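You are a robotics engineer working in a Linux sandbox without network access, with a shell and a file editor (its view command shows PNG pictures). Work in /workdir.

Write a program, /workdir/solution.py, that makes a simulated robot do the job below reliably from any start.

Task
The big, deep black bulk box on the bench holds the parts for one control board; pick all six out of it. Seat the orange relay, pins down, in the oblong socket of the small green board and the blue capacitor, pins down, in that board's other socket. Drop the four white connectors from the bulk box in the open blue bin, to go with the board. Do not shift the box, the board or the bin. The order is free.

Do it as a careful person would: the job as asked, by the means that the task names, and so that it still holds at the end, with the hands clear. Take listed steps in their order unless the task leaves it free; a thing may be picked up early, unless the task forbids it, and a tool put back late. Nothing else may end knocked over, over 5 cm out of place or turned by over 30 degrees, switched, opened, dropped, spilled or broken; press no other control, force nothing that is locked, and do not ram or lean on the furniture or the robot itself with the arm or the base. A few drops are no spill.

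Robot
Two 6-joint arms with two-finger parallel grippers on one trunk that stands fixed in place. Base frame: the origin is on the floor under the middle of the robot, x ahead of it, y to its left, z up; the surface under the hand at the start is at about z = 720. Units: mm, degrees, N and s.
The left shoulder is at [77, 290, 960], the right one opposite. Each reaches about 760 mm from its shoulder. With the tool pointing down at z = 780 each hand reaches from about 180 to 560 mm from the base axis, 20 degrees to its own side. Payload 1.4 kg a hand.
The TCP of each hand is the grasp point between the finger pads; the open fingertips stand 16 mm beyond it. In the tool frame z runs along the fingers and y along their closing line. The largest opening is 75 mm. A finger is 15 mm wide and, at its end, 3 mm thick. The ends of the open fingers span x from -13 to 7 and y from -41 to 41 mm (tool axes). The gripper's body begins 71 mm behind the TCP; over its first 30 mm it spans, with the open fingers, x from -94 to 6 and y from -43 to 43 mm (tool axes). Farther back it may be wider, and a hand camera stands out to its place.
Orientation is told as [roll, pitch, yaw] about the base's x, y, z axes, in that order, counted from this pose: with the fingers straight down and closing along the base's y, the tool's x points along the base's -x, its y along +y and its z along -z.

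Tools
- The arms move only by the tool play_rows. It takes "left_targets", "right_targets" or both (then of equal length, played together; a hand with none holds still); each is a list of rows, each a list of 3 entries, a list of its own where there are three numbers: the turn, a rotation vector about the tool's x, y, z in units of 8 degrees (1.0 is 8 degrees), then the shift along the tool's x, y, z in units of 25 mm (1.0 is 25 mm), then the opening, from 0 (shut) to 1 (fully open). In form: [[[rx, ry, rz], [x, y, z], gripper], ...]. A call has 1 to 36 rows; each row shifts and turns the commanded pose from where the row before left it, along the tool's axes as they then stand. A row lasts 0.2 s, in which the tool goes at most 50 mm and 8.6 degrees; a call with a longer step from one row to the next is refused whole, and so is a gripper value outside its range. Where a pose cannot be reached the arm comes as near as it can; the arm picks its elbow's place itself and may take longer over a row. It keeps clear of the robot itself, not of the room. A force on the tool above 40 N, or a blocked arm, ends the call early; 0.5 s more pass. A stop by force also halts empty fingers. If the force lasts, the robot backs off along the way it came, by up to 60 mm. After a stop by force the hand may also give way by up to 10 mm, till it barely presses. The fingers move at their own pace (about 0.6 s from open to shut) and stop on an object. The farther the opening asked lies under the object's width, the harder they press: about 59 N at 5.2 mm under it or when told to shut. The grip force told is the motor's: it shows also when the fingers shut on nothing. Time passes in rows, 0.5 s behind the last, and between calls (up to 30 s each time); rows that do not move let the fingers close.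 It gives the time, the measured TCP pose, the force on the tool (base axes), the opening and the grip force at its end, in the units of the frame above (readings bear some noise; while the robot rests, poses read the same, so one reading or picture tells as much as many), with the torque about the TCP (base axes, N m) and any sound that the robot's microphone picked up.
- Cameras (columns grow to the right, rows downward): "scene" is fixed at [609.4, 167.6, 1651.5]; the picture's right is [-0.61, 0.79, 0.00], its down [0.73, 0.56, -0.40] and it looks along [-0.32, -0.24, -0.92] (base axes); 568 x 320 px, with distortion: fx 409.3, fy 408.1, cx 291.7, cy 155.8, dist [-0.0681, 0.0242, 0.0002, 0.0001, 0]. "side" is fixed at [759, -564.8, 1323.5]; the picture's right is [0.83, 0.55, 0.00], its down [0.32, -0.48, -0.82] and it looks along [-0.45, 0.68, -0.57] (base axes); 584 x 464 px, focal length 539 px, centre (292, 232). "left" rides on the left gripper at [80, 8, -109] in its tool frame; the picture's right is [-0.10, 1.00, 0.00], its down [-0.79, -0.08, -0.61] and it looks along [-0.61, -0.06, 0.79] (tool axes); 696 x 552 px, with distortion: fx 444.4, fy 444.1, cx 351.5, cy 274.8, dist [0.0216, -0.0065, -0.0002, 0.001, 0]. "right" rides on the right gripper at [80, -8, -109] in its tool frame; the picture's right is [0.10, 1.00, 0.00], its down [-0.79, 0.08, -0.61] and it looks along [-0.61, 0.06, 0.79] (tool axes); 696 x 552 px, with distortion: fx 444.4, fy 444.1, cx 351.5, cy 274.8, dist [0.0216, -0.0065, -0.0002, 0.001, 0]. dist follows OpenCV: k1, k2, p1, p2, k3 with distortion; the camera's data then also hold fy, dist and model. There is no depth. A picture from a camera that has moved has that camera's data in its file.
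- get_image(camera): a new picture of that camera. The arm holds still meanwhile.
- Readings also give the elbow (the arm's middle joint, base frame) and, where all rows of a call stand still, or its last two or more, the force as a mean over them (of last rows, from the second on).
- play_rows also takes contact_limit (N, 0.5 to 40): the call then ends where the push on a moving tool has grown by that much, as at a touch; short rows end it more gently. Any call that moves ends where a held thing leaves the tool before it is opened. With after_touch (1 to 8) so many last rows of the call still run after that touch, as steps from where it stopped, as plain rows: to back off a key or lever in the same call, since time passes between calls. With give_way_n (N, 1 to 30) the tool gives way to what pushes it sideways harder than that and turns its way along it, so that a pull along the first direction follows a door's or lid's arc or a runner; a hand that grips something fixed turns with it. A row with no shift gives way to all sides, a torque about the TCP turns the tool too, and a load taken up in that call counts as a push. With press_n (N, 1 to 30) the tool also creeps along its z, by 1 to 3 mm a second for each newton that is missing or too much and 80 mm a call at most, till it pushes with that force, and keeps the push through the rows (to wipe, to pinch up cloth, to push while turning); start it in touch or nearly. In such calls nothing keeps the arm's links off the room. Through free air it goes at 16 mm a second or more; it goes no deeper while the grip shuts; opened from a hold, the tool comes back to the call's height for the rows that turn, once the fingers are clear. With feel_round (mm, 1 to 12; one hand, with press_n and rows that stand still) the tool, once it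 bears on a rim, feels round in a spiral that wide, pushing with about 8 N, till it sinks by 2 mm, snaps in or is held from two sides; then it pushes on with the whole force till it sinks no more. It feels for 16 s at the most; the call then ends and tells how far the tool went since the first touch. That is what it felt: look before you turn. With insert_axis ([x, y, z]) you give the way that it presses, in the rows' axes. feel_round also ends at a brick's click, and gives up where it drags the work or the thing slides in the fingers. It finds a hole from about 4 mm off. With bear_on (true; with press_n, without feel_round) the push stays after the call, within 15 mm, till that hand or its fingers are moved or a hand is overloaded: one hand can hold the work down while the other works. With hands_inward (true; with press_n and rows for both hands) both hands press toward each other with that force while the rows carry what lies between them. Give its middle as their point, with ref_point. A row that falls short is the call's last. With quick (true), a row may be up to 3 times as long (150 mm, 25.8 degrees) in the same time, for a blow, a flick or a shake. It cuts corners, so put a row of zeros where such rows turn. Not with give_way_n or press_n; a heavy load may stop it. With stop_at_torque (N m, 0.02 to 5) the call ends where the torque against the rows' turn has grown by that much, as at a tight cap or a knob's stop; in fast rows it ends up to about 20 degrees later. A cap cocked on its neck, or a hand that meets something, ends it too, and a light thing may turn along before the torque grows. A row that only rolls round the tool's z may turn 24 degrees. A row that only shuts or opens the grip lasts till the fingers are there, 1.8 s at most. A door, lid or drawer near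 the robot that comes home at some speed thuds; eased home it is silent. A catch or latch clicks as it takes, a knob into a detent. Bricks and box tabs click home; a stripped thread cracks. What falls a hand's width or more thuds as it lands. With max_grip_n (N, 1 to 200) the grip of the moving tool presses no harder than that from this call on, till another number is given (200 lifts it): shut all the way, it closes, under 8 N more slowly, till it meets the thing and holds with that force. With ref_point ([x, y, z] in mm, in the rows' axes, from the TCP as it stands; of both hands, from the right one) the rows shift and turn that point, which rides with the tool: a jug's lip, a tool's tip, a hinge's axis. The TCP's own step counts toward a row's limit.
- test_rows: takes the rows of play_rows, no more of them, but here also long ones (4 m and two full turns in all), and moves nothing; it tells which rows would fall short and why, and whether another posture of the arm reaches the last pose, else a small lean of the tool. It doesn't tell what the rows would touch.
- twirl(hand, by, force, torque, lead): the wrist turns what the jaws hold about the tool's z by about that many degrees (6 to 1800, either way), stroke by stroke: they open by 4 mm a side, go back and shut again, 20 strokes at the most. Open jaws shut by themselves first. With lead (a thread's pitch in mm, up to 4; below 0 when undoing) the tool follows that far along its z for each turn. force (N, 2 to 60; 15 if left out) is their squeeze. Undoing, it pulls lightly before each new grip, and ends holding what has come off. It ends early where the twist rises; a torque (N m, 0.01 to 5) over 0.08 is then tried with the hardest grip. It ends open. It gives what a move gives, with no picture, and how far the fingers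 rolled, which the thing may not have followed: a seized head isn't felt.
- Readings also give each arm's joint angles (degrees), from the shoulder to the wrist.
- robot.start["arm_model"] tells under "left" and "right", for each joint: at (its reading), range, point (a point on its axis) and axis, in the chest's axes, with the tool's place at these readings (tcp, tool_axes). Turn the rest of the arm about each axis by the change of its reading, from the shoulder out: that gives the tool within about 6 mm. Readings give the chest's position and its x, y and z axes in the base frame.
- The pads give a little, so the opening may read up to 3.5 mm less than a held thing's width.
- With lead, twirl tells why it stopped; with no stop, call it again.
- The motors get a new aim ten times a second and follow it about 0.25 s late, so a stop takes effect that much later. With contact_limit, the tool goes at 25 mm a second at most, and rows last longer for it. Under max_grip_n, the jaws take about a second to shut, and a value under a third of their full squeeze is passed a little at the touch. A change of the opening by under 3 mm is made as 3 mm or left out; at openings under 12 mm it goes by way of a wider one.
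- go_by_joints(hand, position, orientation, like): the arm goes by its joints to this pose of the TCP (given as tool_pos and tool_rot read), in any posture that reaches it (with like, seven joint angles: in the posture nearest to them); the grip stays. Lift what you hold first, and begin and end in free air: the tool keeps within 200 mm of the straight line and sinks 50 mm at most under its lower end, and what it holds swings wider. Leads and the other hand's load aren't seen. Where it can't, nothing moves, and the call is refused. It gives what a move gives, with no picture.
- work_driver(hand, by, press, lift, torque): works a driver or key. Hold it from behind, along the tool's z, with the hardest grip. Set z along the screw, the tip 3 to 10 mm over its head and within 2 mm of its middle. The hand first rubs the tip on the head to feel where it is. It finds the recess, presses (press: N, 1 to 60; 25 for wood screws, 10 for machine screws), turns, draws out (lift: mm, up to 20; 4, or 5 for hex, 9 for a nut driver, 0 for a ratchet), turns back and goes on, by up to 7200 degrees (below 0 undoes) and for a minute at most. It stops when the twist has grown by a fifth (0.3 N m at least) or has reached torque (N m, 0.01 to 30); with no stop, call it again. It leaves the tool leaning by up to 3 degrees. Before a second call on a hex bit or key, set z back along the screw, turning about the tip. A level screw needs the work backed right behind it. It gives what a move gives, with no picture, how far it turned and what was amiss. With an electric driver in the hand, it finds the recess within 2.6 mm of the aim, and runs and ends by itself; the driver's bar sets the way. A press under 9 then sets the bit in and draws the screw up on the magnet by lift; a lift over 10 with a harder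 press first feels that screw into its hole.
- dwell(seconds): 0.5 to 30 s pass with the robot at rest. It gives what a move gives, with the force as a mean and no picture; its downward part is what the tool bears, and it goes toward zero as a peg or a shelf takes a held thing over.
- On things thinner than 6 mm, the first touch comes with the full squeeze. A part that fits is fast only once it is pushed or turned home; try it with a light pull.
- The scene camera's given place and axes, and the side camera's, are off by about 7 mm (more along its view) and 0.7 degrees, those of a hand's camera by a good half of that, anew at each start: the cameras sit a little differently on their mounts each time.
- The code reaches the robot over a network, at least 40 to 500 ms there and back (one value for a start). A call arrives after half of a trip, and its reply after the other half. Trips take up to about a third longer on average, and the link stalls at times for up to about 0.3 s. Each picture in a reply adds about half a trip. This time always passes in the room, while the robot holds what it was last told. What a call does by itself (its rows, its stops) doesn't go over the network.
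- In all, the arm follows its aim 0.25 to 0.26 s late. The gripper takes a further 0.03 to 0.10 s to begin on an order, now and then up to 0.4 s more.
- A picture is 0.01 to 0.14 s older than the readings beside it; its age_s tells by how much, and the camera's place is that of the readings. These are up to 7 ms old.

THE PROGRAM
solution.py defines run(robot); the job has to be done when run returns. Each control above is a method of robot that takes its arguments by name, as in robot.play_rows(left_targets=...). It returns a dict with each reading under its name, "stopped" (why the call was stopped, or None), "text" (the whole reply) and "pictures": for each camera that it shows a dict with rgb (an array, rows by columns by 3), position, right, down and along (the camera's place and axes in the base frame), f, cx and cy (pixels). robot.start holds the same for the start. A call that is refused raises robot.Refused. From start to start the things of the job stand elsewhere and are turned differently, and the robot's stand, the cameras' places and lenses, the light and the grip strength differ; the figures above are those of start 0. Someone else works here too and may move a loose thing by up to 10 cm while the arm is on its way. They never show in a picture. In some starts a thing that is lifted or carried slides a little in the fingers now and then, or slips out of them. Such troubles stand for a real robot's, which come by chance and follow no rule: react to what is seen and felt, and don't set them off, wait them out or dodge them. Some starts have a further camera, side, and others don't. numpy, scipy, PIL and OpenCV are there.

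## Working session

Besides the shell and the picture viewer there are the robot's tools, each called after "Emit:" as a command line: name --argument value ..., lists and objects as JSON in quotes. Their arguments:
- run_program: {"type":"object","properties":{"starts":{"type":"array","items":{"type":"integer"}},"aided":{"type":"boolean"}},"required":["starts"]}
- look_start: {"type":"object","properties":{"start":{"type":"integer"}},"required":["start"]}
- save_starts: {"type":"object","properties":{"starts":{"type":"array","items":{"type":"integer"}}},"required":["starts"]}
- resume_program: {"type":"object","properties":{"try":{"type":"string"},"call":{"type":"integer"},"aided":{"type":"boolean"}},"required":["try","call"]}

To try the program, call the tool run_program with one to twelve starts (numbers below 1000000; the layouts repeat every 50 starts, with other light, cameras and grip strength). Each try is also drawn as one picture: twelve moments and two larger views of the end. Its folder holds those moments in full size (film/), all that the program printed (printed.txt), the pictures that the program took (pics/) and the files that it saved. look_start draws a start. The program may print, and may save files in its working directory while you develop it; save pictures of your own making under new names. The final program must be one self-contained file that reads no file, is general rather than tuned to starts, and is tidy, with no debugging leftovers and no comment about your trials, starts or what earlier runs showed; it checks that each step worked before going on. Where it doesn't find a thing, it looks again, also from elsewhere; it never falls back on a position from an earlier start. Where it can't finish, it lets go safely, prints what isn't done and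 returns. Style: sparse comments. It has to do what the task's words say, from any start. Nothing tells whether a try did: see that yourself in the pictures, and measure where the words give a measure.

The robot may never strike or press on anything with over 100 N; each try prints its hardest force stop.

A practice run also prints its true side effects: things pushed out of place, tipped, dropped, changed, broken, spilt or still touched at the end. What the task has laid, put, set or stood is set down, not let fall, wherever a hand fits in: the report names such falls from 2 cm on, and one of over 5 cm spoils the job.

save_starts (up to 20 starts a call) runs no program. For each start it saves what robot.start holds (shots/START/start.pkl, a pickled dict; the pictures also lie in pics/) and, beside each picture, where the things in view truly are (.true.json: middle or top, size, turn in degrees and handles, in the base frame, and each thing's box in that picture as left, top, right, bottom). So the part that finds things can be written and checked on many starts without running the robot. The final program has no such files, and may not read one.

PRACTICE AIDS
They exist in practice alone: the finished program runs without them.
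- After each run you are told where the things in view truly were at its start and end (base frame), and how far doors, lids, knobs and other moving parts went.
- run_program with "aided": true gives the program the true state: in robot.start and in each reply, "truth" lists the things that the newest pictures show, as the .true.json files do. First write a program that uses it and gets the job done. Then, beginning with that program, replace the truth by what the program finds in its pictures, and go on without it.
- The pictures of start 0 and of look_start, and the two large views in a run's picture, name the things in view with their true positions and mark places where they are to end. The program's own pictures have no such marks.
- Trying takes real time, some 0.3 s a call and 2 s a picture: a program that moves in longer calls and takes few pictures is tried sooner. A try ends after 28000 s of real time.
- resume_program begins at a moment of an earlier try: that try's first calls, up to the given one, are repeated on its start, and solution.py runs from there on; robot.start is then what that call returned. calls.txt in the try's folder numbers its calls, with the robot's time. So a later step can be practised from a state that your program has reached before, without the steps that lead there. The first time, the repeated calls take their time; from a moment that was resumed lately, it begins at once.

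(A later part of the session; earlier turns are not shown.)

Emit:
run_program --starts '[18,168,205,212,219,226,230,233,236,202]'

```text
start 18: the program ran to its end; ended at 649 s after 341 calls; force stops 0; side effects: none; picture: runs/025_start18/film.png
truly, at the start (base frame, mm): orange relay middle [410.0, 105.0, 736.0], turned -90.0 degrees; green board relay socket top [419.0, -172.0, 728.0], turned -155.0 degrees; blue capacitor middle [470.0, 105.0, 738.0], turned -90.0 degrees; green board capacitor socket top [364.0, -198.0, 728.0], turned -155.0 degrees; white connector middle [470.0, 200.0, 732.0], turned -70.0 degrees; blue parts bin middle [645.0, 10.0, 745.0], turned -90.0 degrees; white connector middle [475.0, 160.0, 732.0], turned -20.0 degrees; white connector middle [415.0, 200.0, 732.0], turned -90.0 degrees; white connector middle [410.0, 160.0, 732.0], turned -45.0 degrees; black bulk box middle [430.0, 160.0, 762.0], turned 0.0 degrees; green control board middle [382.0, -176.0, 727.0], turned -155.0 degrees; parts scale tare button middle [604.0, 285.0, 739.0], slid to -0.0 (shut 0.0, open 2.0); board brush middle [610.0, 180.0, 736.0], turned 0.0 degrees; job card middle [450.0, 500.0, 720.0], turned -90.0 degrees; flux remover spray button middle [720.0, 185.0, 862.0], slid to -0.0 (shut 0.0, open 3.0); flux remover can middle [720.0, 185.0, 785.0], turned -90.0 degrees
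truly, at the end (base frame, mm): orange relay middle [417.0, -172.0, 740.0], turned 25.0 degrees; green board relay socket top [418.0, -172.0, 728.0], turned -155.0 degrees; blue capacitor middle [365.0, -198.0, 742.0], turned 133.0 degrees; green board capacitor socket top [364.0, -198.0, 728.0], turned -155.0 degrees; white connector middle [640.0, -40.0, 731.0], turned -156.0 degrees; blue parts bin middle [645.0, 10.0, 745.0], turned -90.0 degrees; white connector middle [666.0, -15.0, 732.0], turned 130.0 degrees; white connector middle [655.0, -60.0, 732.0], turned 59.0 degrees; white connector middle [658.0, -27.0, 733.0], turned 43.0 degrees; green control board middle [381.0, -176.0, 727.0], turned -155.0 degrees; black bulk box middle [430.0, 160.0, 762.0], turned 0.0 degrees; job card middle [450.0, 500.0, 720.0], turned -90.0 degrees; blue wiping cloth middle [532.0, -542.0, 801.0], its own corners [[410.0, -416.0, 801.0], [405.0, -655.0, 802.0], [647.0, -662.0, 801.0], [651.0, -423.0, 801.0]], 100% lying open; parts scale tare button middle [604.0, 285.0, 739.0], slid to -0.0 (shut 0.0, open 2.0); board brush middle [610.0, 180.0, 736.0], turned 0.0 degrees; top cabinet drawer middle [524.0, -540.0, 670.0], slid to 0.0 (shut 0.0, open 420.0)
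truly, parts that move: parts scale tare button slides from 0 (shut) to 2 (open) mm: -0 at the start, -0 to -0 on the way, -0 at the end; flux remover spray button slides from 0 (shut) to 3 (open) mm: -0 at the start, -0 to -0 on the way, -0 at the end; top cabinet drawer slides from 0 (shut) to 420 (open) mm: 0 at the start, 0 to 0 on the way, 0 at the end; print button slides from 0 (shut) to 3 (open) mm: -0 at the start, -0 to -0 on the way, -0 at the end; label printer switch turns from 0 (shut) to 60 (open) degrees: 0 at the start, 0 to 0 on the way, 0 at the end

start 168: the program ran to its end; ended at 586 s after 334 calls; force stops 0; side effects: none; picture: runs/025_start168/film.png
truly, at the start (base frame, mm): orange relay middle [410.0, 105.0, 736.0], turned -90.0 degrees; green board relay socket top [419.0, -172.0, 728.0], turned -155.0 degrees; blue capacitor middle [470.0, 105.0, 738.0], turned -90.0 degrees; green board capacitor socket top [364.0, -198.0, 728.0], turned -155.0 degrees; white connector middle [470.0, 200.0, 732.0], turned -70.0 degrees; blue parts bin middle [645.0, 10.0, 745.0], turned -90.0 degrees; white connector middle [475.0, 160.0, 732.0], turned -20.0 degrees; white connector middle [415.0, 200.0, 732.0], turned -90.0 degrees; white connector middle [410.0, 160.0, 732.0], turned -45.0 degrees; green control board middle [382.0, -176.0, 727.0], turned -155.0 degrees; black bulk box middle [430.0, 160.0, 762.0], turned 0.0 degrees; sponge middle [630.0, -160.0, 736.0]; board brush middle [610.0, 180.0, 736.0], turned 0.0 degrees; parts scale tare button middle [604.0, 285.0, 739.0], slid to -0.0 (shut 0.0, open 2.0)
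truly, at the end (base frame, mm): orange relay middle [419.0, -172.0, 740.0], turned -155.0 degrees; green board relay socket top [419.0, -172.0, 728.0], turned -155.0 degrees; blue capacitor middle [364.0, -198.0, 742.0], turned -151.0 degrees; green board capacitor socket top [364.0, -198.0, 728.0], turned -155.0 degrees; white connector middle [592.0, -38.0, 732.0], turned 64.0 degrees; blue parts bin middle [645.0, 10.0, 745.0], turned -90.0 degrees; white connector middle [620.0, -14.0, 731.0], turned -38.0 degrees; white connector middle [678.0, -19.0, 733.0], turned 89.0 degrees; white connector middle [638.0, -53.0, 731.0], turned 71.0 degrees; green control board middle [382.0, -176.0, 727.0], turned -155.0 degrees; black bulk box middle [430.0, 160.0, 762.0], turned 0.0 degrees; job card middle [450.0, 500.0, 720.0], turned -90.0 degrees; blue wiping cloth middle [532.0, -542.0, 801.0], its own corners [[410.0, -416.0, 801.0], [405.0, -655.0, 802.0], [647.0, -662.0, 801.0], [651.0, -423.0, 801.0]], 100% lying open; parts scale tare button middle [604.0, 285.0, 739.0], slid to -0.0 (shut 0.0, open 2.0); board brush middle [610.0, 180.0, 736.0], turned 0.0 degrees; top cabinet drawer middle [524.0, -540.0, 670.0], slid to 0.0 (shut 0.0, open 420.0)
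truly, parts that move: parts scale tare button slides from 0 (shut) to 2 (open) mm: -0 at the start, -0 to -0 on the way, -0 at the end; top cabinet drawer slides from 0 (shut) to 420 (open) mm: 0 at the start, 0 to 0 on the way, 0 at the end; flux remover spray button slides from 0 (shut) to 3 (open) mm: -0 at the start, -0 to -0 on the way, -0 at the end; print button slides from 0 (shut) to 3 (open) mm: -0 at the start, -0 to -0 on the way, -0 at the end; label printer switch turns from 0 (shut) to 60 (open) degrees: 0 at the start, 0 to 0 on the way, 0 at the end

start 205: the program ran to its end; ended at 476 s after 215 calls; force stops 0; side effects: none; picture: runs/025_start205/film.png
truly, at the start (base frame, mm): orange relay middle [310.0, 105.0, 736.0], turned -90.0 degrees; green board relay socket top [354.0, -151.0, 728.0], turned -3.0 degrees; blue capacitor middle [370.0, 105.0, 738.0], turned -90.0 degrees; green board capacitor socket top [414.0, -154.0, 728.0], turned -3.0 degrees; white connector middle [370.0, 200.0, 732.0], turned -70.0 degrees; blue parts bin middle [545.0, 10.0, 745.0], turned -90.0 degrees; white connector middle [375.0, 160.0, 732.0], turned -20.0 degrees; white connector middle [315.0, 200.0, 732.0], turned -90.0 degrees; white connector middle [310.0, 160.0, 732.0], turned -45.0 degrees; black bulk box middle [330.0, 160.0, 762.0], turned 0.0 degrees; green control board middle [388.0, -165.0, 727.0], turned -3.0 degrees; board brush middle [510.0, 180.0, 736.0], turned 0.0 degrees; sponge middle [530.0, -160.0, 736.0]; parts scale tare button middle [504.0, 285.0, 739.0], slid to -0.0 (shut 0.0, open 2.0); flux remover spray button middle [620.0, 185.0, 862.0], slid to -0.0 (shut 0.0, open 3.0); flux remover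 can middle [620.0, 185.0, 785.0], turned -90.0 degrees
truly, at the end (base frame, mm): orange relay middle [353.0, -152.0, 740.0], turned -2.0 degrees; green board relay socket top [354.0, -151.0, 728.0], turned -3.0 degrees; blue capacitor middle [414.0, -154.0, 742.0], turned -75.0 degrees; green board capacitor socket top [414.0, -154.0, 728.0], turned -3.0 degrees; white connector middle [580.0, 69.0, 732.0], turned 168.0 degrees; blue parts bin middle [545.0, 10.0, 745.0], turned -90.0 degrees; white connector middle [527.0, 35.0, 732.0], turned -96.0 degrees; white connector middle [544.0, -28.0, 732.0], turned -30.0 degrees; white connector middle [556.0, 1.0, 732.0], turned 79.0 degrees; blue wiping cloth middle [432.0, -542.0, 801.0], its own corners [[309.0, -416.0, 801.0], [305.0, -655.0, 802.0], [546.0, -662.0, 801.0], [551.0, -423.0, 801.0]], 100% lying open; parts scale tare button middle [504.0, 285.0, 739.0], slid to -0.0 (shut 0.0, open 2.0); job card middle [350.0, 500.0, 720.0], turned -90.0 degrees; black bulk box middle [330.0, 160.0, 762.0], turned 0.0 degrees; green control board middle [388.0, -165.0, 727.0], turned -3.0 degrees; board brush middle [510.0, 180.0, 736.0], turned 0.0 degrees; flux remover spray button middle [620.0, 185.0, 862.0], slid to -0.0 (shut 0.0, open 3.0)
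truly, parts that move: parts scale tare button slides from 0 (shut) to 2 (open) mm: -0 at the start, -0 to -0 on the way, -0 at the end; flux remover spray button slides from 0 (shut) to 3 (open) mm: -0 at the start, -0 to -0 on the way, -0 at the end; top cabinet drawer slides from 0 (shut) to 420 (open) mm: 0 at the start, 0 to 0 on the way, 0 at the end; print button slides from 0 (shut) to 3 (open) mm: -0 at the start, -0 to -0 on the way, -0 at the end; label printer switch turns from 0 (shut) to 60 (open) degrees: 0 at the start, 0 to 0 on the way, 0 at the end

start 212: the program ran to its end; ended at 308 s after 178 calls; force stops 0; side effects: none; picture: runs/025_start212/film.png
truly, at the start (base frame, mm): orange relay middle [360.0, 55.0, 736.0], turned -90.0 degrees; green board relay socket top [322.0, -170.0, 728.0], turned 39.0 degrees; blue capacitor middle [420.0, 55.0, 738.0], turned -90.0 degrees; green board capacitor socket top [369.0, -132.0, 728.0], turned 39.0 degrees; white connector middle [420.0, 150.0, 732.0], turned -70.0 degrees; blue parts bin middle [595.0, -40.0, 745.0], turned -90.0 degrees; white connector middle [425.0, 110.0, 732.0], turned -20.0 degrees; white connector middle [365.0, 150.0, 732.0], turned -90.0 degrees; white connector middle [360.0, 110.0, 732.0], turned -45.0 degrees; black bulk box middle [380.0, 110.0, 762.0], turned 0.0 degrees; green control board middle [357.0, -157.0, 727.0], turned 39.0 degrees; parts scale tare button middle [554.0, 235.0, 739.0], slid to -0.0 (shut 0.0, open 2.0); board brush middle [560.0, 130.0, 736.0], turned 0.0 degrees; flux remover spray button middle [670.0, 135.0, 862.0], slid to -0.0 (shut 0.0, open 3.0); flux remover can middle [670.0, 135.0, 785.0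], turned -90.0 degrees; job card middle [400.0, 450.0, 720.0], turned -90.0 degrees
truly, at the end (base frame, mm): orange relay middle [322.0, -171.0, 740.0], turned -141.0 degrees; green board relay socket top [322.0, -170.0, 728.0], turned 39.0 degrees; blue capacitor middle [369.0, -131.0, 742.0], turned 98.0 degrees; green board capacitor socket top [369.0, -132.0, 728.0], turned 39.0 degrees; white connector middle [568.0, 27.0, 731.0], turned 172.0 degrees; blue parts bin middle [595.0, -40.0, 745.0], turned -90.0 degrees; white connector middle [626.0, 17.0, 731.0], turned 27.0 degrees; white connector middle [578.0, -59.0, 732.0], turned -112.0 degrees; white connector middle [596.0, -111.0, 731.0], turned 53.0 degrees; job card middle [400.0, 450.0, 720.0], turned -90.0 degrees; green control board middle [357.0, -157.0, 727.0], turned 39.0 degrees; blue wiping cloth middle [482.0, -592.0, 801.0], its own corners [[359.0, -466.0, 801.0], [355.0, -705.0, 802.0], [596.0, -712.0, 801.0], [601.0, -473.0, 801.0]], 100% lying open; black bulk box middle [380.0, 110.0, 762.0], turned 0.0 degrees; parts scale tare button middle [554.0, 235.0, 739.0], slid to -0.0 (shut 0.0, open 2.0); blue ink pad middle [400.0, 600.0, 726.0], turned -90.0 degrees; sponge middle [580.0, -210.0, 736.0]
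truly, parts that move: parts scale tare button slides from 0 (shut) to 2 (open) mm: -0 at the start, -0 to -0 on the way, -0 at the end; flux remover spray button slides from 0 (shut) to 3 (open) mm: -0 at the start, -0 to -0 on the way, -0 at the end; print button slides from 0 (shut) to 3 (open) mm: -0 at the start, -0 to -0 on the way, -0 at the end; label printer switch turns from 0 (shut) to 60 (open) degrees: 0 at the start, 0 to 0 on the way, 0 at the end

start 219: the program ran to its end; ended at 302 s after 169 calls; force stops 0; side effects: none; picture: runs/025_start219/film.png
truly, at the start (base frame, mm): orange relay middle [360.0, 5.0, 736.0], turned -90.0 degrees; green board relay socket top [324.0, -162.0, 728.0], turned -70.0 degrees; blue capacitor middle [420.0, 5.0, 738.0], turned -90.0 degrees; green board capacitor socket top [345.0, -218.0, 728.0], turned -70.0 degrees; white connector middle [420.0, 100.0, 732.0], turned -70.0 degrees; blue parts bin middle [595.0, -90.0, 745.0], turned -90.0 degrees; white connector middle [425.0, 60.0, 732.0], turned -20.0 degrees; white connector middle [365.0, 100.0, 732.0], turned -90.0 degrees; white connector middle [360.0, 60.0, 732.0], turned -45.0 degrees; black bulk box middle [380.0, 60.0, 762.0], turned 0.0 degrees; green control board middle [325.0, -199.0, 727.0], turned -70.0 degrees; parts scale tare button middle [554.0, 185.0, 739.0], slid to -0.0 (shut 0.0, open 2.0); board brush middle [560.0, 80.0, 736.0], turned 0.0 degrees; job card middle [400.0, 400.0, 720.0], turned -90.0 degrees; flux remover spray button middle [670.0, 85.0, 862.0], slid to -0.0 (shut 0.0, open 3.0); sponge middle [580.0, -260.0, 736.0]
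truly, at the end (base frame, mm): orange relay middle [323.0, -161.0, 740.0], turned 110.0 degrees; green board relay socket top [324.0, -162.0, 728.0], turned -70.0 degrees; blue capacitor middle [344.0, -219.0, 742.0], turned 119.0 degrees; green board capacitor socket top [345.0, -219.0, 728.0], turned -70.0 degrees; white connector middle [619.0, -149.0, 731.0], turned -74.0 degrees; blue parts bin middle [595.0, -90.0, 745.0], turned -90.0 degrees; white connector middle [586.0, -85.0, 732.0], turned -117.0 degrees; white connector middle [581.0, -21.0, 732.0], turned -145.0 degrees; white connector middle [583.0, -141.0, 733.0], turned 77.0 degrees; job card middle [400.0, 400.0, 720.0], turned -90.0 degrees; green control board middle [325.0, -199.0, 727.0], turned -70.0 degrees; blue ink pad middle [400.0, 550.0, 726.0], turned -90.0 degrees; sponge middle [580.0, -260.0, 736.0]; parts scale tare button middle [554.0, 185.0, 739.0], slid to -0.0 (shut 0.0, open 2.0); blue wiping cloth middle [482.0, -642.0, 801.0], its own corners [[359.0, -516.0, 801.0], [355.0, -755.0, 802.0], [596.0, -762.0, 801.0], [601.0, -523.0, 801.0]], 100% lying open; black bulk box middle [380.0, 60.0, 762.0], turned 0.0 degrees
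truly, parts that move: parts scale tare button slides from 0 (shut) to 2 (open) mm: -0 at the start, -0 to -0 on the way, -0 at the end; flux remover spray button slides from 0 (shut) to 3 (open) mm: -0 at the start, -0 to -0 on the way, -0 at the end; print button slides from 0 (shut) to 3 (open) mm: -0 at the start, -0 to -0 on the way, -0 at the end; label printer switch turns from 0 (shut) to 60 (open) degrees: 0 at the start, 0 to 0 on the way, 0 at the end

start 226: the program ran to its end; ended at 531 s after 285 calls; force stops 0; side effects: none; picture: runs/025_start226/film.png
truly, at the start (base frame, mm): orange relay middle [410.0, 105.0, 736.0], turned -90.0 degrees; green board relay socket top [404.0, -107.0, 728.0], turned -51.0 degrees; blue capacitor middle [470.0, 105.0, 738.0], turned -90.0 degrees; green board capacitor socket top [442.0, -154.0, 728.0], turned -51.0 degrees; white connector middle [470.0, 200.0, 732.0], turned -70.0 degrees; blue parts bin middle [645.0, 10.0, 745.0], turned -90.0 degrees; white connector middle [475.0, 160.0, 732.0], turned -20.0 degrees; white connector middle [415.0, 200.0, 732.0], turned -90.0 degrees; white connector middle [410.0, 160.0, 732.0], turned -45.0 degrees; black bulk box middle [430.0, 160.0, 762.0], turned 0.0 degrees; green control board middle [417.0, -142.0, 727.0], turned -51.0 degrees; parts scale tare button middle [604.0, 285.0, 739.0], slid to -0.0 (shut 0.0, open 2.0); board brush middle [610.0, 180.0, 736.0], turned 0.0 degrees; job card middle [450.0, 500.0, 720.0], turned -90.0 degrees; flux remover spray button middle [720.0, 185.0, 862.0], slid to -0.0 (shut 0.0, open 3.0)
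truly, at the end (base frame, mm): orange relay middle [405.0, -108.0, 740.0], turned -51.0 degrees; green board relay socket top [404.0, -107.0, 728.0], turned -51.0 degrees; blue capacitor middle [442.0, -155.0, 742.0], turned 143.0 degrees; green board capacitor socket top [442.0, -154.0, 728.0], turned -51.0 degrees; white connector middle [647.0, -1.0, 733.0], turned 35.0 degrees; blue parts bin middle [645.0, 10.0, 745.0], turned -90.0 degrees; white connector middle [682.0, -13.0, 732.0], turned 69.0 degrees; white connector middle [650.0, -54.0, 732.0], turned 51.0 degrees; white connector middle [661.0, -32.0, 733.0], turned 38.0 degrees; black bulk box middle [430.0, 160.0, 762.0], turned 0.0 degrees; job card middle [450.0, 500.0, 720.0], turned -90.0 degrees; blue wiping cloth middle [532.0, -542.0, 801.0], its own corners [[410.0, -416.0, 801.0], [405.0, -655.0, 802.0], [647.0, -662.0, 801.0], [651.0, -423.0, 801.0]], 100% lying open; green control board middle [417.0, -142.0, 727.0], turned -51.0 degrees; parts scale tare button middle [604.0, 285.0, 739.0], slid to -0.0 (shut 0.0, open 2.0); board brush middle [610.0, 180.0, 736.0], turned 0.0 degrees; top cabinet drawer middle [524.0, -540.0, 670.0], slid to 0.0 (shut 0.0, open 420.0)
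truly, parts that move: parts scale tare button slides from 0 (shut) to 2 (open) mm: -0 at the start, -0 to -0 on the way, -0 at the end; flux remover spray button slides from 0 (shut) to 3 (open) mm: -0 at the start, -0 to -0 on the way, -0 at the end; top cabinet drawer slides from 0 (shut) to 420 (open) mm: 0 at the start, 0 to 0 on the way, 0 at the end; print button slides from 0 (shut) to 3 (open) mm: -0 at the start, -0 to -0 on the way, -0 at the end; label printer switch turns from 0 (shut) to 60 (open) degrees: 0 at the start, 0 to 0 on the way, 0 at the end

start 230: the program ran to its end; ended at 361 s after 200 calls; force stops 0; side effects: none; picture: runs/025_start230/film.png
truly, at the start (base frame, mm): orange relay middle [310.0, 55.0, 736.0], turned -90.0 degrees; green board relay socket top [341.0, -175.0, 728.0], turned 31.0 degrees; blue capacitor middle [370.0, 55.0, 738.0], turned -90.0 degrees; green board capacitor socket top [392.0, -145.0, 728.0], turned 31.0 degrees; white connector middle [370.0, 150.0, 732.0], turned -70.0 degrees; blue parts bin middle [545.0, -40.0, 745.0], turned -90.0 degrees; white connector middle [375.0, 110.0, 732.0], turned -20.0 degrees; white connector middle [315.0, 150.0, 732.0], turned -90.0 degrees; white connector middle [310.0, 110.0, 732.0], turned -45.0 degrees; black bulk box middle [330.0, 110.0, 762.0], turned 0.0 degrees; green control board middle [377.0, -168.0, 727.0], turned 31.0 degrees; board brush middle [510.0, 130.0, 736.0], turned 0.0 degrees; parts scale tare button middle [504.0, 235.0, 739.0], slid to -0.0 (shut 0.0, open 2.0); flux remover spray button middle [620.0, 135.0, 862.0], slid to -0.0 (shut 0.0, open 3.0); sponge middle [530.0, -210.0, 736.0]; flux remover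 can middle [620.0, 135.0, 785.0], turned -90.0 degrees
truly, at the end (base frame, mm): orange relay middle [341.0, -174.0, 740.0], turned -149.0 degrees; green board relay socket top [340.0, -175.0, 728.0], turned 31.0 degrees; blue capacitor middle [391.0, -145.0, 742.0], turned 106.0 degrees; green board capacitor socket top [392.0, -145.0, 728.0], turned 31.0 degrees; white connector middle [551.0, -4.0, 732.0], turned -121.0 degrees; blue parts bin middle [545.0, -40.0, 745.0], turned -90.0 degrees; white connector middle [573.0, 36.0, 731.0], turned -58.0 degrees; white connector middle [558.0, -81.0, 731.0], turned -121.0 degrees; white connector middle [536.0, -32.0, 732.0], turned 85.0 degrees; job card middle [350.0, 450.0, 720.0], turned -90.0 degrees; parts scale tare button middle [504.0, 235.0, 739.0], slid to -0.0 (shut 0.0, open 2.0); blue wiping cloth middle [432.0, -592.0, 801.0], its own corners [[310.0, -466.0, 801.0], [305.0, -705.0, 802.0], [547.0, -712.0, 801.0], [551.0, -473.0, 801.0]], 100% lying open; green control board middle [377.0, -168.0, 727.0], turned 31.0 degrees; black bulk box middle [331.0, 110.0, 762.0], turned 0.0 degrees; sponge middle [530.0, -210.0, 736.0]; parts scale middle [590.0, 290.0, 729.0], turned -90.0 degrees
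truly, parts that move: parts scale tare button slides from 0 (shut) to 2 (open) mm: -0 at the start, -0 to -0 on the way, -0 at the end; flux remover spray button slides from 0 (shut) to 3 (open) mm: -0 at the start, -0 to -0 on the way, -0 at the end; print button slides from 0 (shut) to 3 (open) mm: -0 at the start, -0 to -0 on the way, -0 at the end; label printer switch turns from 0 (shut) to 60 (open) degrees: 0 at the start, 0 to 0 on the way, 0 at the end

start 233: the program ran to its end; ended at 371 s after 169 calls; force stops 0; side effects: none; picture: runs/025_start233/film.png
truly, at the start (base frame, mm): orange relay middle [310.0, 55.0, 736.0], turned -90.0 degrees; green board relay socket top [295.0, -227.0, 728.0], turned 76.0 degrees; blue capacitor middle [370.0, 55.0, 738.0], turned -90.0 degrees; green board capacitor socket top [309.0, -169.0, 728.0], turned 76.0 degrees; white connector middle [370.0, 150.0, 732.0], turned -70.0 degrees; blue parts bin middle [545.0, -40.0, 745.0], turned -90.0 degrees; white connector middle [375.0, 110.0, 732.0], turned -20.0 degrees; white connector middle [315.0, 150.0, 732.0], turned -90.0 degrees; white connector middle [310.0, 110.0, 732.0], turned -45.0 degrees; black bulk box middle [330.0, 110.0, 762.0], turned 0.0 degrees; green control board middle [315.0, -196.0, 727.0], turned 76.0 degrees; board brush middle [510.0, 130.0, 736.0], turned 0.0 degrees; parts scale tare button middle [504.0, 235.0, 739.0], slid to -0.0 (shut 0.0, open 2.0); flux remover spray button middle [620.0, 135.0, 862.0], slid to -0.0 (shut 0.0, open 3.0); sponge middle [530.0, -210.0, 736.0]; flux remover can middle [620.0, 135.0, 785.0], turned -90.0 degrees
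truly, at the end (base frame, mm): orange relay middle [294.0, -228.0, 740.0], turned -104.0 degrees; green board relay socket top [295.0, -227.0, 728.0], turned 76.0 degrees; blue capacitor middle [309.0, -169.0, 742.0], turned -124.0 degrees; green board capacitor socket top [309.0, -169.0, 728.0], turned 76.0 degrees; white connector middle [556.0, -101.0, 732.0], turned -106.0 degrees; blue parts bin middle [545.0, -40.0, 745.0], turned -90.0 degrees; white connector middle [537.0, 14.0, 732.0], turned -102.0 degrees; white connector middle [556.0, -81.0, 731.0], turned -112.0 degrees; white connector middle [539.0, -48.0, 733.0], turned 66.0 degrees; job card middle [350.0, 450.0, 720.0], turned -90.0 degrees; green control board middle [315.0, -196.0, 727.0], turned 76.0 degrees; parts scale tare button middle [504.0, 235.0, 739.0], slid to -0.0 (shut 0.0, open 2.0); blue wiping cloth middle [432.0, -592.0, 801.0], its own corners [[309.0, -466.0, 801.0], [305.0, -705.0, 802.0], [546.0, -712.0, 801.0], [551.0, -473.0, 801.0]], 100% lying open; sponge middle [530.0, -210.0, 736.0]; black bulk box middle [330.0, 110.0, 762.0], turned 0.0 degrees; blue ink pad middle [350.0, 600.0, 726.0], turned -90.0 degrees
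truly, parts that move: parts scale tare button slides from 0 (shut) to 2 (open) mm: -0 at the start, -0 to -0 on the way, -0 at the end; flux remover spray button slides from 0 (shut) to 3 (open) mm: -0 at the start, -0 to -0 on the way, -0 at the end; print button slides from 0 (shut) to 3 (open) mm: -0 at the start, -0 to -0 on the way, -0 at the end; label printer switch turns from 0 (shut) to 60 (open) degrees: 0 at the start, 0 to 0 on the way, 0 at the end

start 236: the program ran to its end; ended at 323 s after 180 calls; force stops 0; side effects: none; picture: runs/025_start236/film.png
truly, at the start (base frame, mm): orange relay middle [360.0, 5.0, 736.0], turned -90.0 degrees; green board relay socket top [270.0, -196.0, 728.0], turned 58.0 degrees; blue capacitor middle [420.0, 5.0, 738.0], turned -90.0 degrees; green board capacitor socket top [302.0, -146.0, 728.0], turned 58.0 degrees; white connector middle [420.0, 100.0, 732.0], turned -70.0 degrees; blue parts bin middle [595.0, -90.0, 745.0], turned -90.0 degrees; white connector middle [425.0, 60.0, 732.0], turned -20.0 degrees; white connector middle [365.0, 100.0, 732.0], turned -90.0 degrees; white connector middle [360.0, 60.0, 732.0], turned -45.0 degrees; black bulk box middle [380.0, 60.0, 762.0], turned 0.0 degrees; green control board middle [299.0, -173.0, 727.0], turned 58.0 degrees; parts scale tare button middle [554.0, 185.0, 739.0], slid to -0.0 (shut 0.0, open 2.0); board brush middle [560.0, 80.0, 736.0], turned 0.0 degrees; flux remover spray button middle [670.0, 85.0, 862.0], slid to -0.0 (shut 0.0, open 3.0); sponge middle [580.0, -260.0, 736.0]; job card middle [400.0, 400.0, 720.0], turned -90.0 degrees
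truly, at the end (base frame, mm): orange relay middle [267.0, -196.0, 737.0], turned -122.0 degrees; green board relay socket top [269.0, -196.0, 725.0], turned 58.0 degrees; blue capacitor middle [299.0, -145.0, 742.0], turned 70.0 degrees; green board capacitor socket top [301.0, -145.0, 728.0], turned 58.0 degrees; white connector middle [623.0, -159.0, 732.0], turned -43.0 degrees; blue parts bin middle [595.0, -90.0, 745.0], turned -90.0 degrees; white connector middle [582.0, -78.0, 732.0], turned -160.0 degrees; white connector middle [587.0, -126.0, 732.0], turned -171.0 degrees; white connector middle [578.0, -158.0, 732.0], turned 81.0 degrees; job card middle [400.0, 400.0, 720.0], turned -90.0 degrees; green control board middle [298.0, -173.0, 727.0], turned 58.0 degrees; blue ink pad middle [400.0, 550.0, 726.0], turned -90.0 degrees; sponge middle [580.0, -260.0, 736.0]; parts scale tare button middle [554.0, 185.0, 739.0], slid to -0.0 (shut 0.0, open 2.0); blue wiping cloth middle [482.0, -642.0, 801.0], its own corners [[359.0, -516.0, 801.0], [355.0, -755.0, 802.0], [596.0, -762.0, 801.0], [601.0, -523.0, 801.0]], 100% lying open; black bulk box middle [380.0, 60.0, 762.0], turned 0.0 degrees
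truly, parts that move: parts scale tare button slides from 0 (shut) to 2 (open) mm: -0 at the start, -0 to -0 on the way, -0 at the end; flux remover spray button slides from 0 (shut) to 3 (open) mm: -0 at the start, -0 to -0 on the way, -0 at the end; print button slides from 0 (shut) to 3 (open) mm: -0 at the start, -0 to -0 on the way, -0 at the end; label printer switch turns from 0 (shut) to 60 (open) degrees: 0 at the start, 0 to 0 on the way, 0 at the end

start 202: the program ran to its end; ended at 418 s after 226 calls; force stops 0; side effects: none; picture: runs/025_start202/film.png
truly, at the start (base frame, mm): orange relay middle [360.0, 55.0, 736.0], turned -90.0 degrees; green board relay socket top [439.0, -152.0, 728.0], turned 144.0 degrees; blue capacitor middle [420.0, 55.0, 738.0], turned -90.0 degrees; green board capacitor socket top [391.0, -117.0, 728.0], turned 144.0 degrees; white connector middle [420.0, 150.0, 732.0], turned -70.0 degrees; blue parts bin middle [595.0, -40.0, 745.0], turned -90.0 degrees; white connector middle [425.0, 110.0, 732.0], turned -20.0 degrees; white connector middle [365.0, 150.0, 732.0], turned -90.0 degrees; white connector middle [360.0, 110.0, 732.0], turned -45.0 degrees; black bulk box middle [380.0, 110.0, 762.0], turned 0.0 degrees; green control board middle [418.0, -122.0, 727.0], turned 144.0 degrees; parts scale tare button middle [554.0, 235.0, 739.0], slid to -0.0 (shut 0.0, open 2.0); board brush middle [560.0, 130.0, 736.0], turned 0.0 degrees; job card middle [400.0, 450.0, 720.0], turned -90.0 degrees; flux remover spray button middle [670.0, 135.0, 862.0], slid to -0.0 (shut 0.0, open 3.0); sponge middle [580.0, -210.0, 736.0]
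truly, at the end (base frame, mm): orange relay middle [440.0, -152.0, 740.0], turned 144.0 degrees; green board relay socket top [439.0, -152.0, 728.0], turned 144.0 degrees; blue capacitor middle [391.0, -118.0, 742.0], turned 50.0 degrees; green board capacitor socket top [391.0, -117.0, 728.0], turned 144.0 degrees; white connector middle [565.0, -31.0, 732.0], turned 30.0 degrees; blue parts bin middle [595.0, -40.0, 745.0], turned -90.0 degrees; white connector middle [594.0, -79.0, 732.0], turned -139.0 degrees; white connector middle [561.0, -113.0, 731.0], turned 175.0 degrees; white connector middle [594.0, -39.0, 732.0], turned 32.0 degrees; job card middle [400.0, 450.0, 720.0], turned -90.0 degrees; blue wiping cloth middle [482.0, -592.0, 801.0], its own corners [[359.0, -466.0, 801.0], [355.0, -705.0, 802.0], [596.0, -712.0, 801.0], [601.0, -473.0, 801.0]], 100% lying open; black bulk box middle [380.0, 110.0, 762.0], turned 0.0 degrees; parts scale tare button middle [554.0, 235.0, 739.0], slid to -0.0 (shut 0.0, open 2.0); green control board middle [418.0, -122.0, 727.0], turned 144.0 degrees; sponge middle [580.0, -210.0, 736.0]; board brush middle [560.0, 130.0, 736.0], turned 0.0 degrees
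truly, parts that move: parts scale tare button slides from 0 (shut) to 2 (open) mm: -0 at the start, -0 to -0 on the way, -0 at the end; flux remover spray button slides from 0 (shut) to 3 (open) mm: -0 at the start, -0 to -0 on the way, -0 at the end; print button slides from 0 (shut) to 3 (open) mm: -0 at the start, -0 to -0 on the way, -0 at the end; label printer switch turns from 0 (shut) to 60 (open) degrees: 0 at the start, 0 to 0 on the way, 0 at the end; top cabinet drawer slides from 0 (shut) to 420 (open) mm: 0 at the start, 0 to 0 on the way, 0 at the end
```

```bash
cd /workdir; md5sum solution.py; cat runs/025_*/printed.txt | head
```

```text
ed27647c12f889bd5835283092c8c207  solution.py
```

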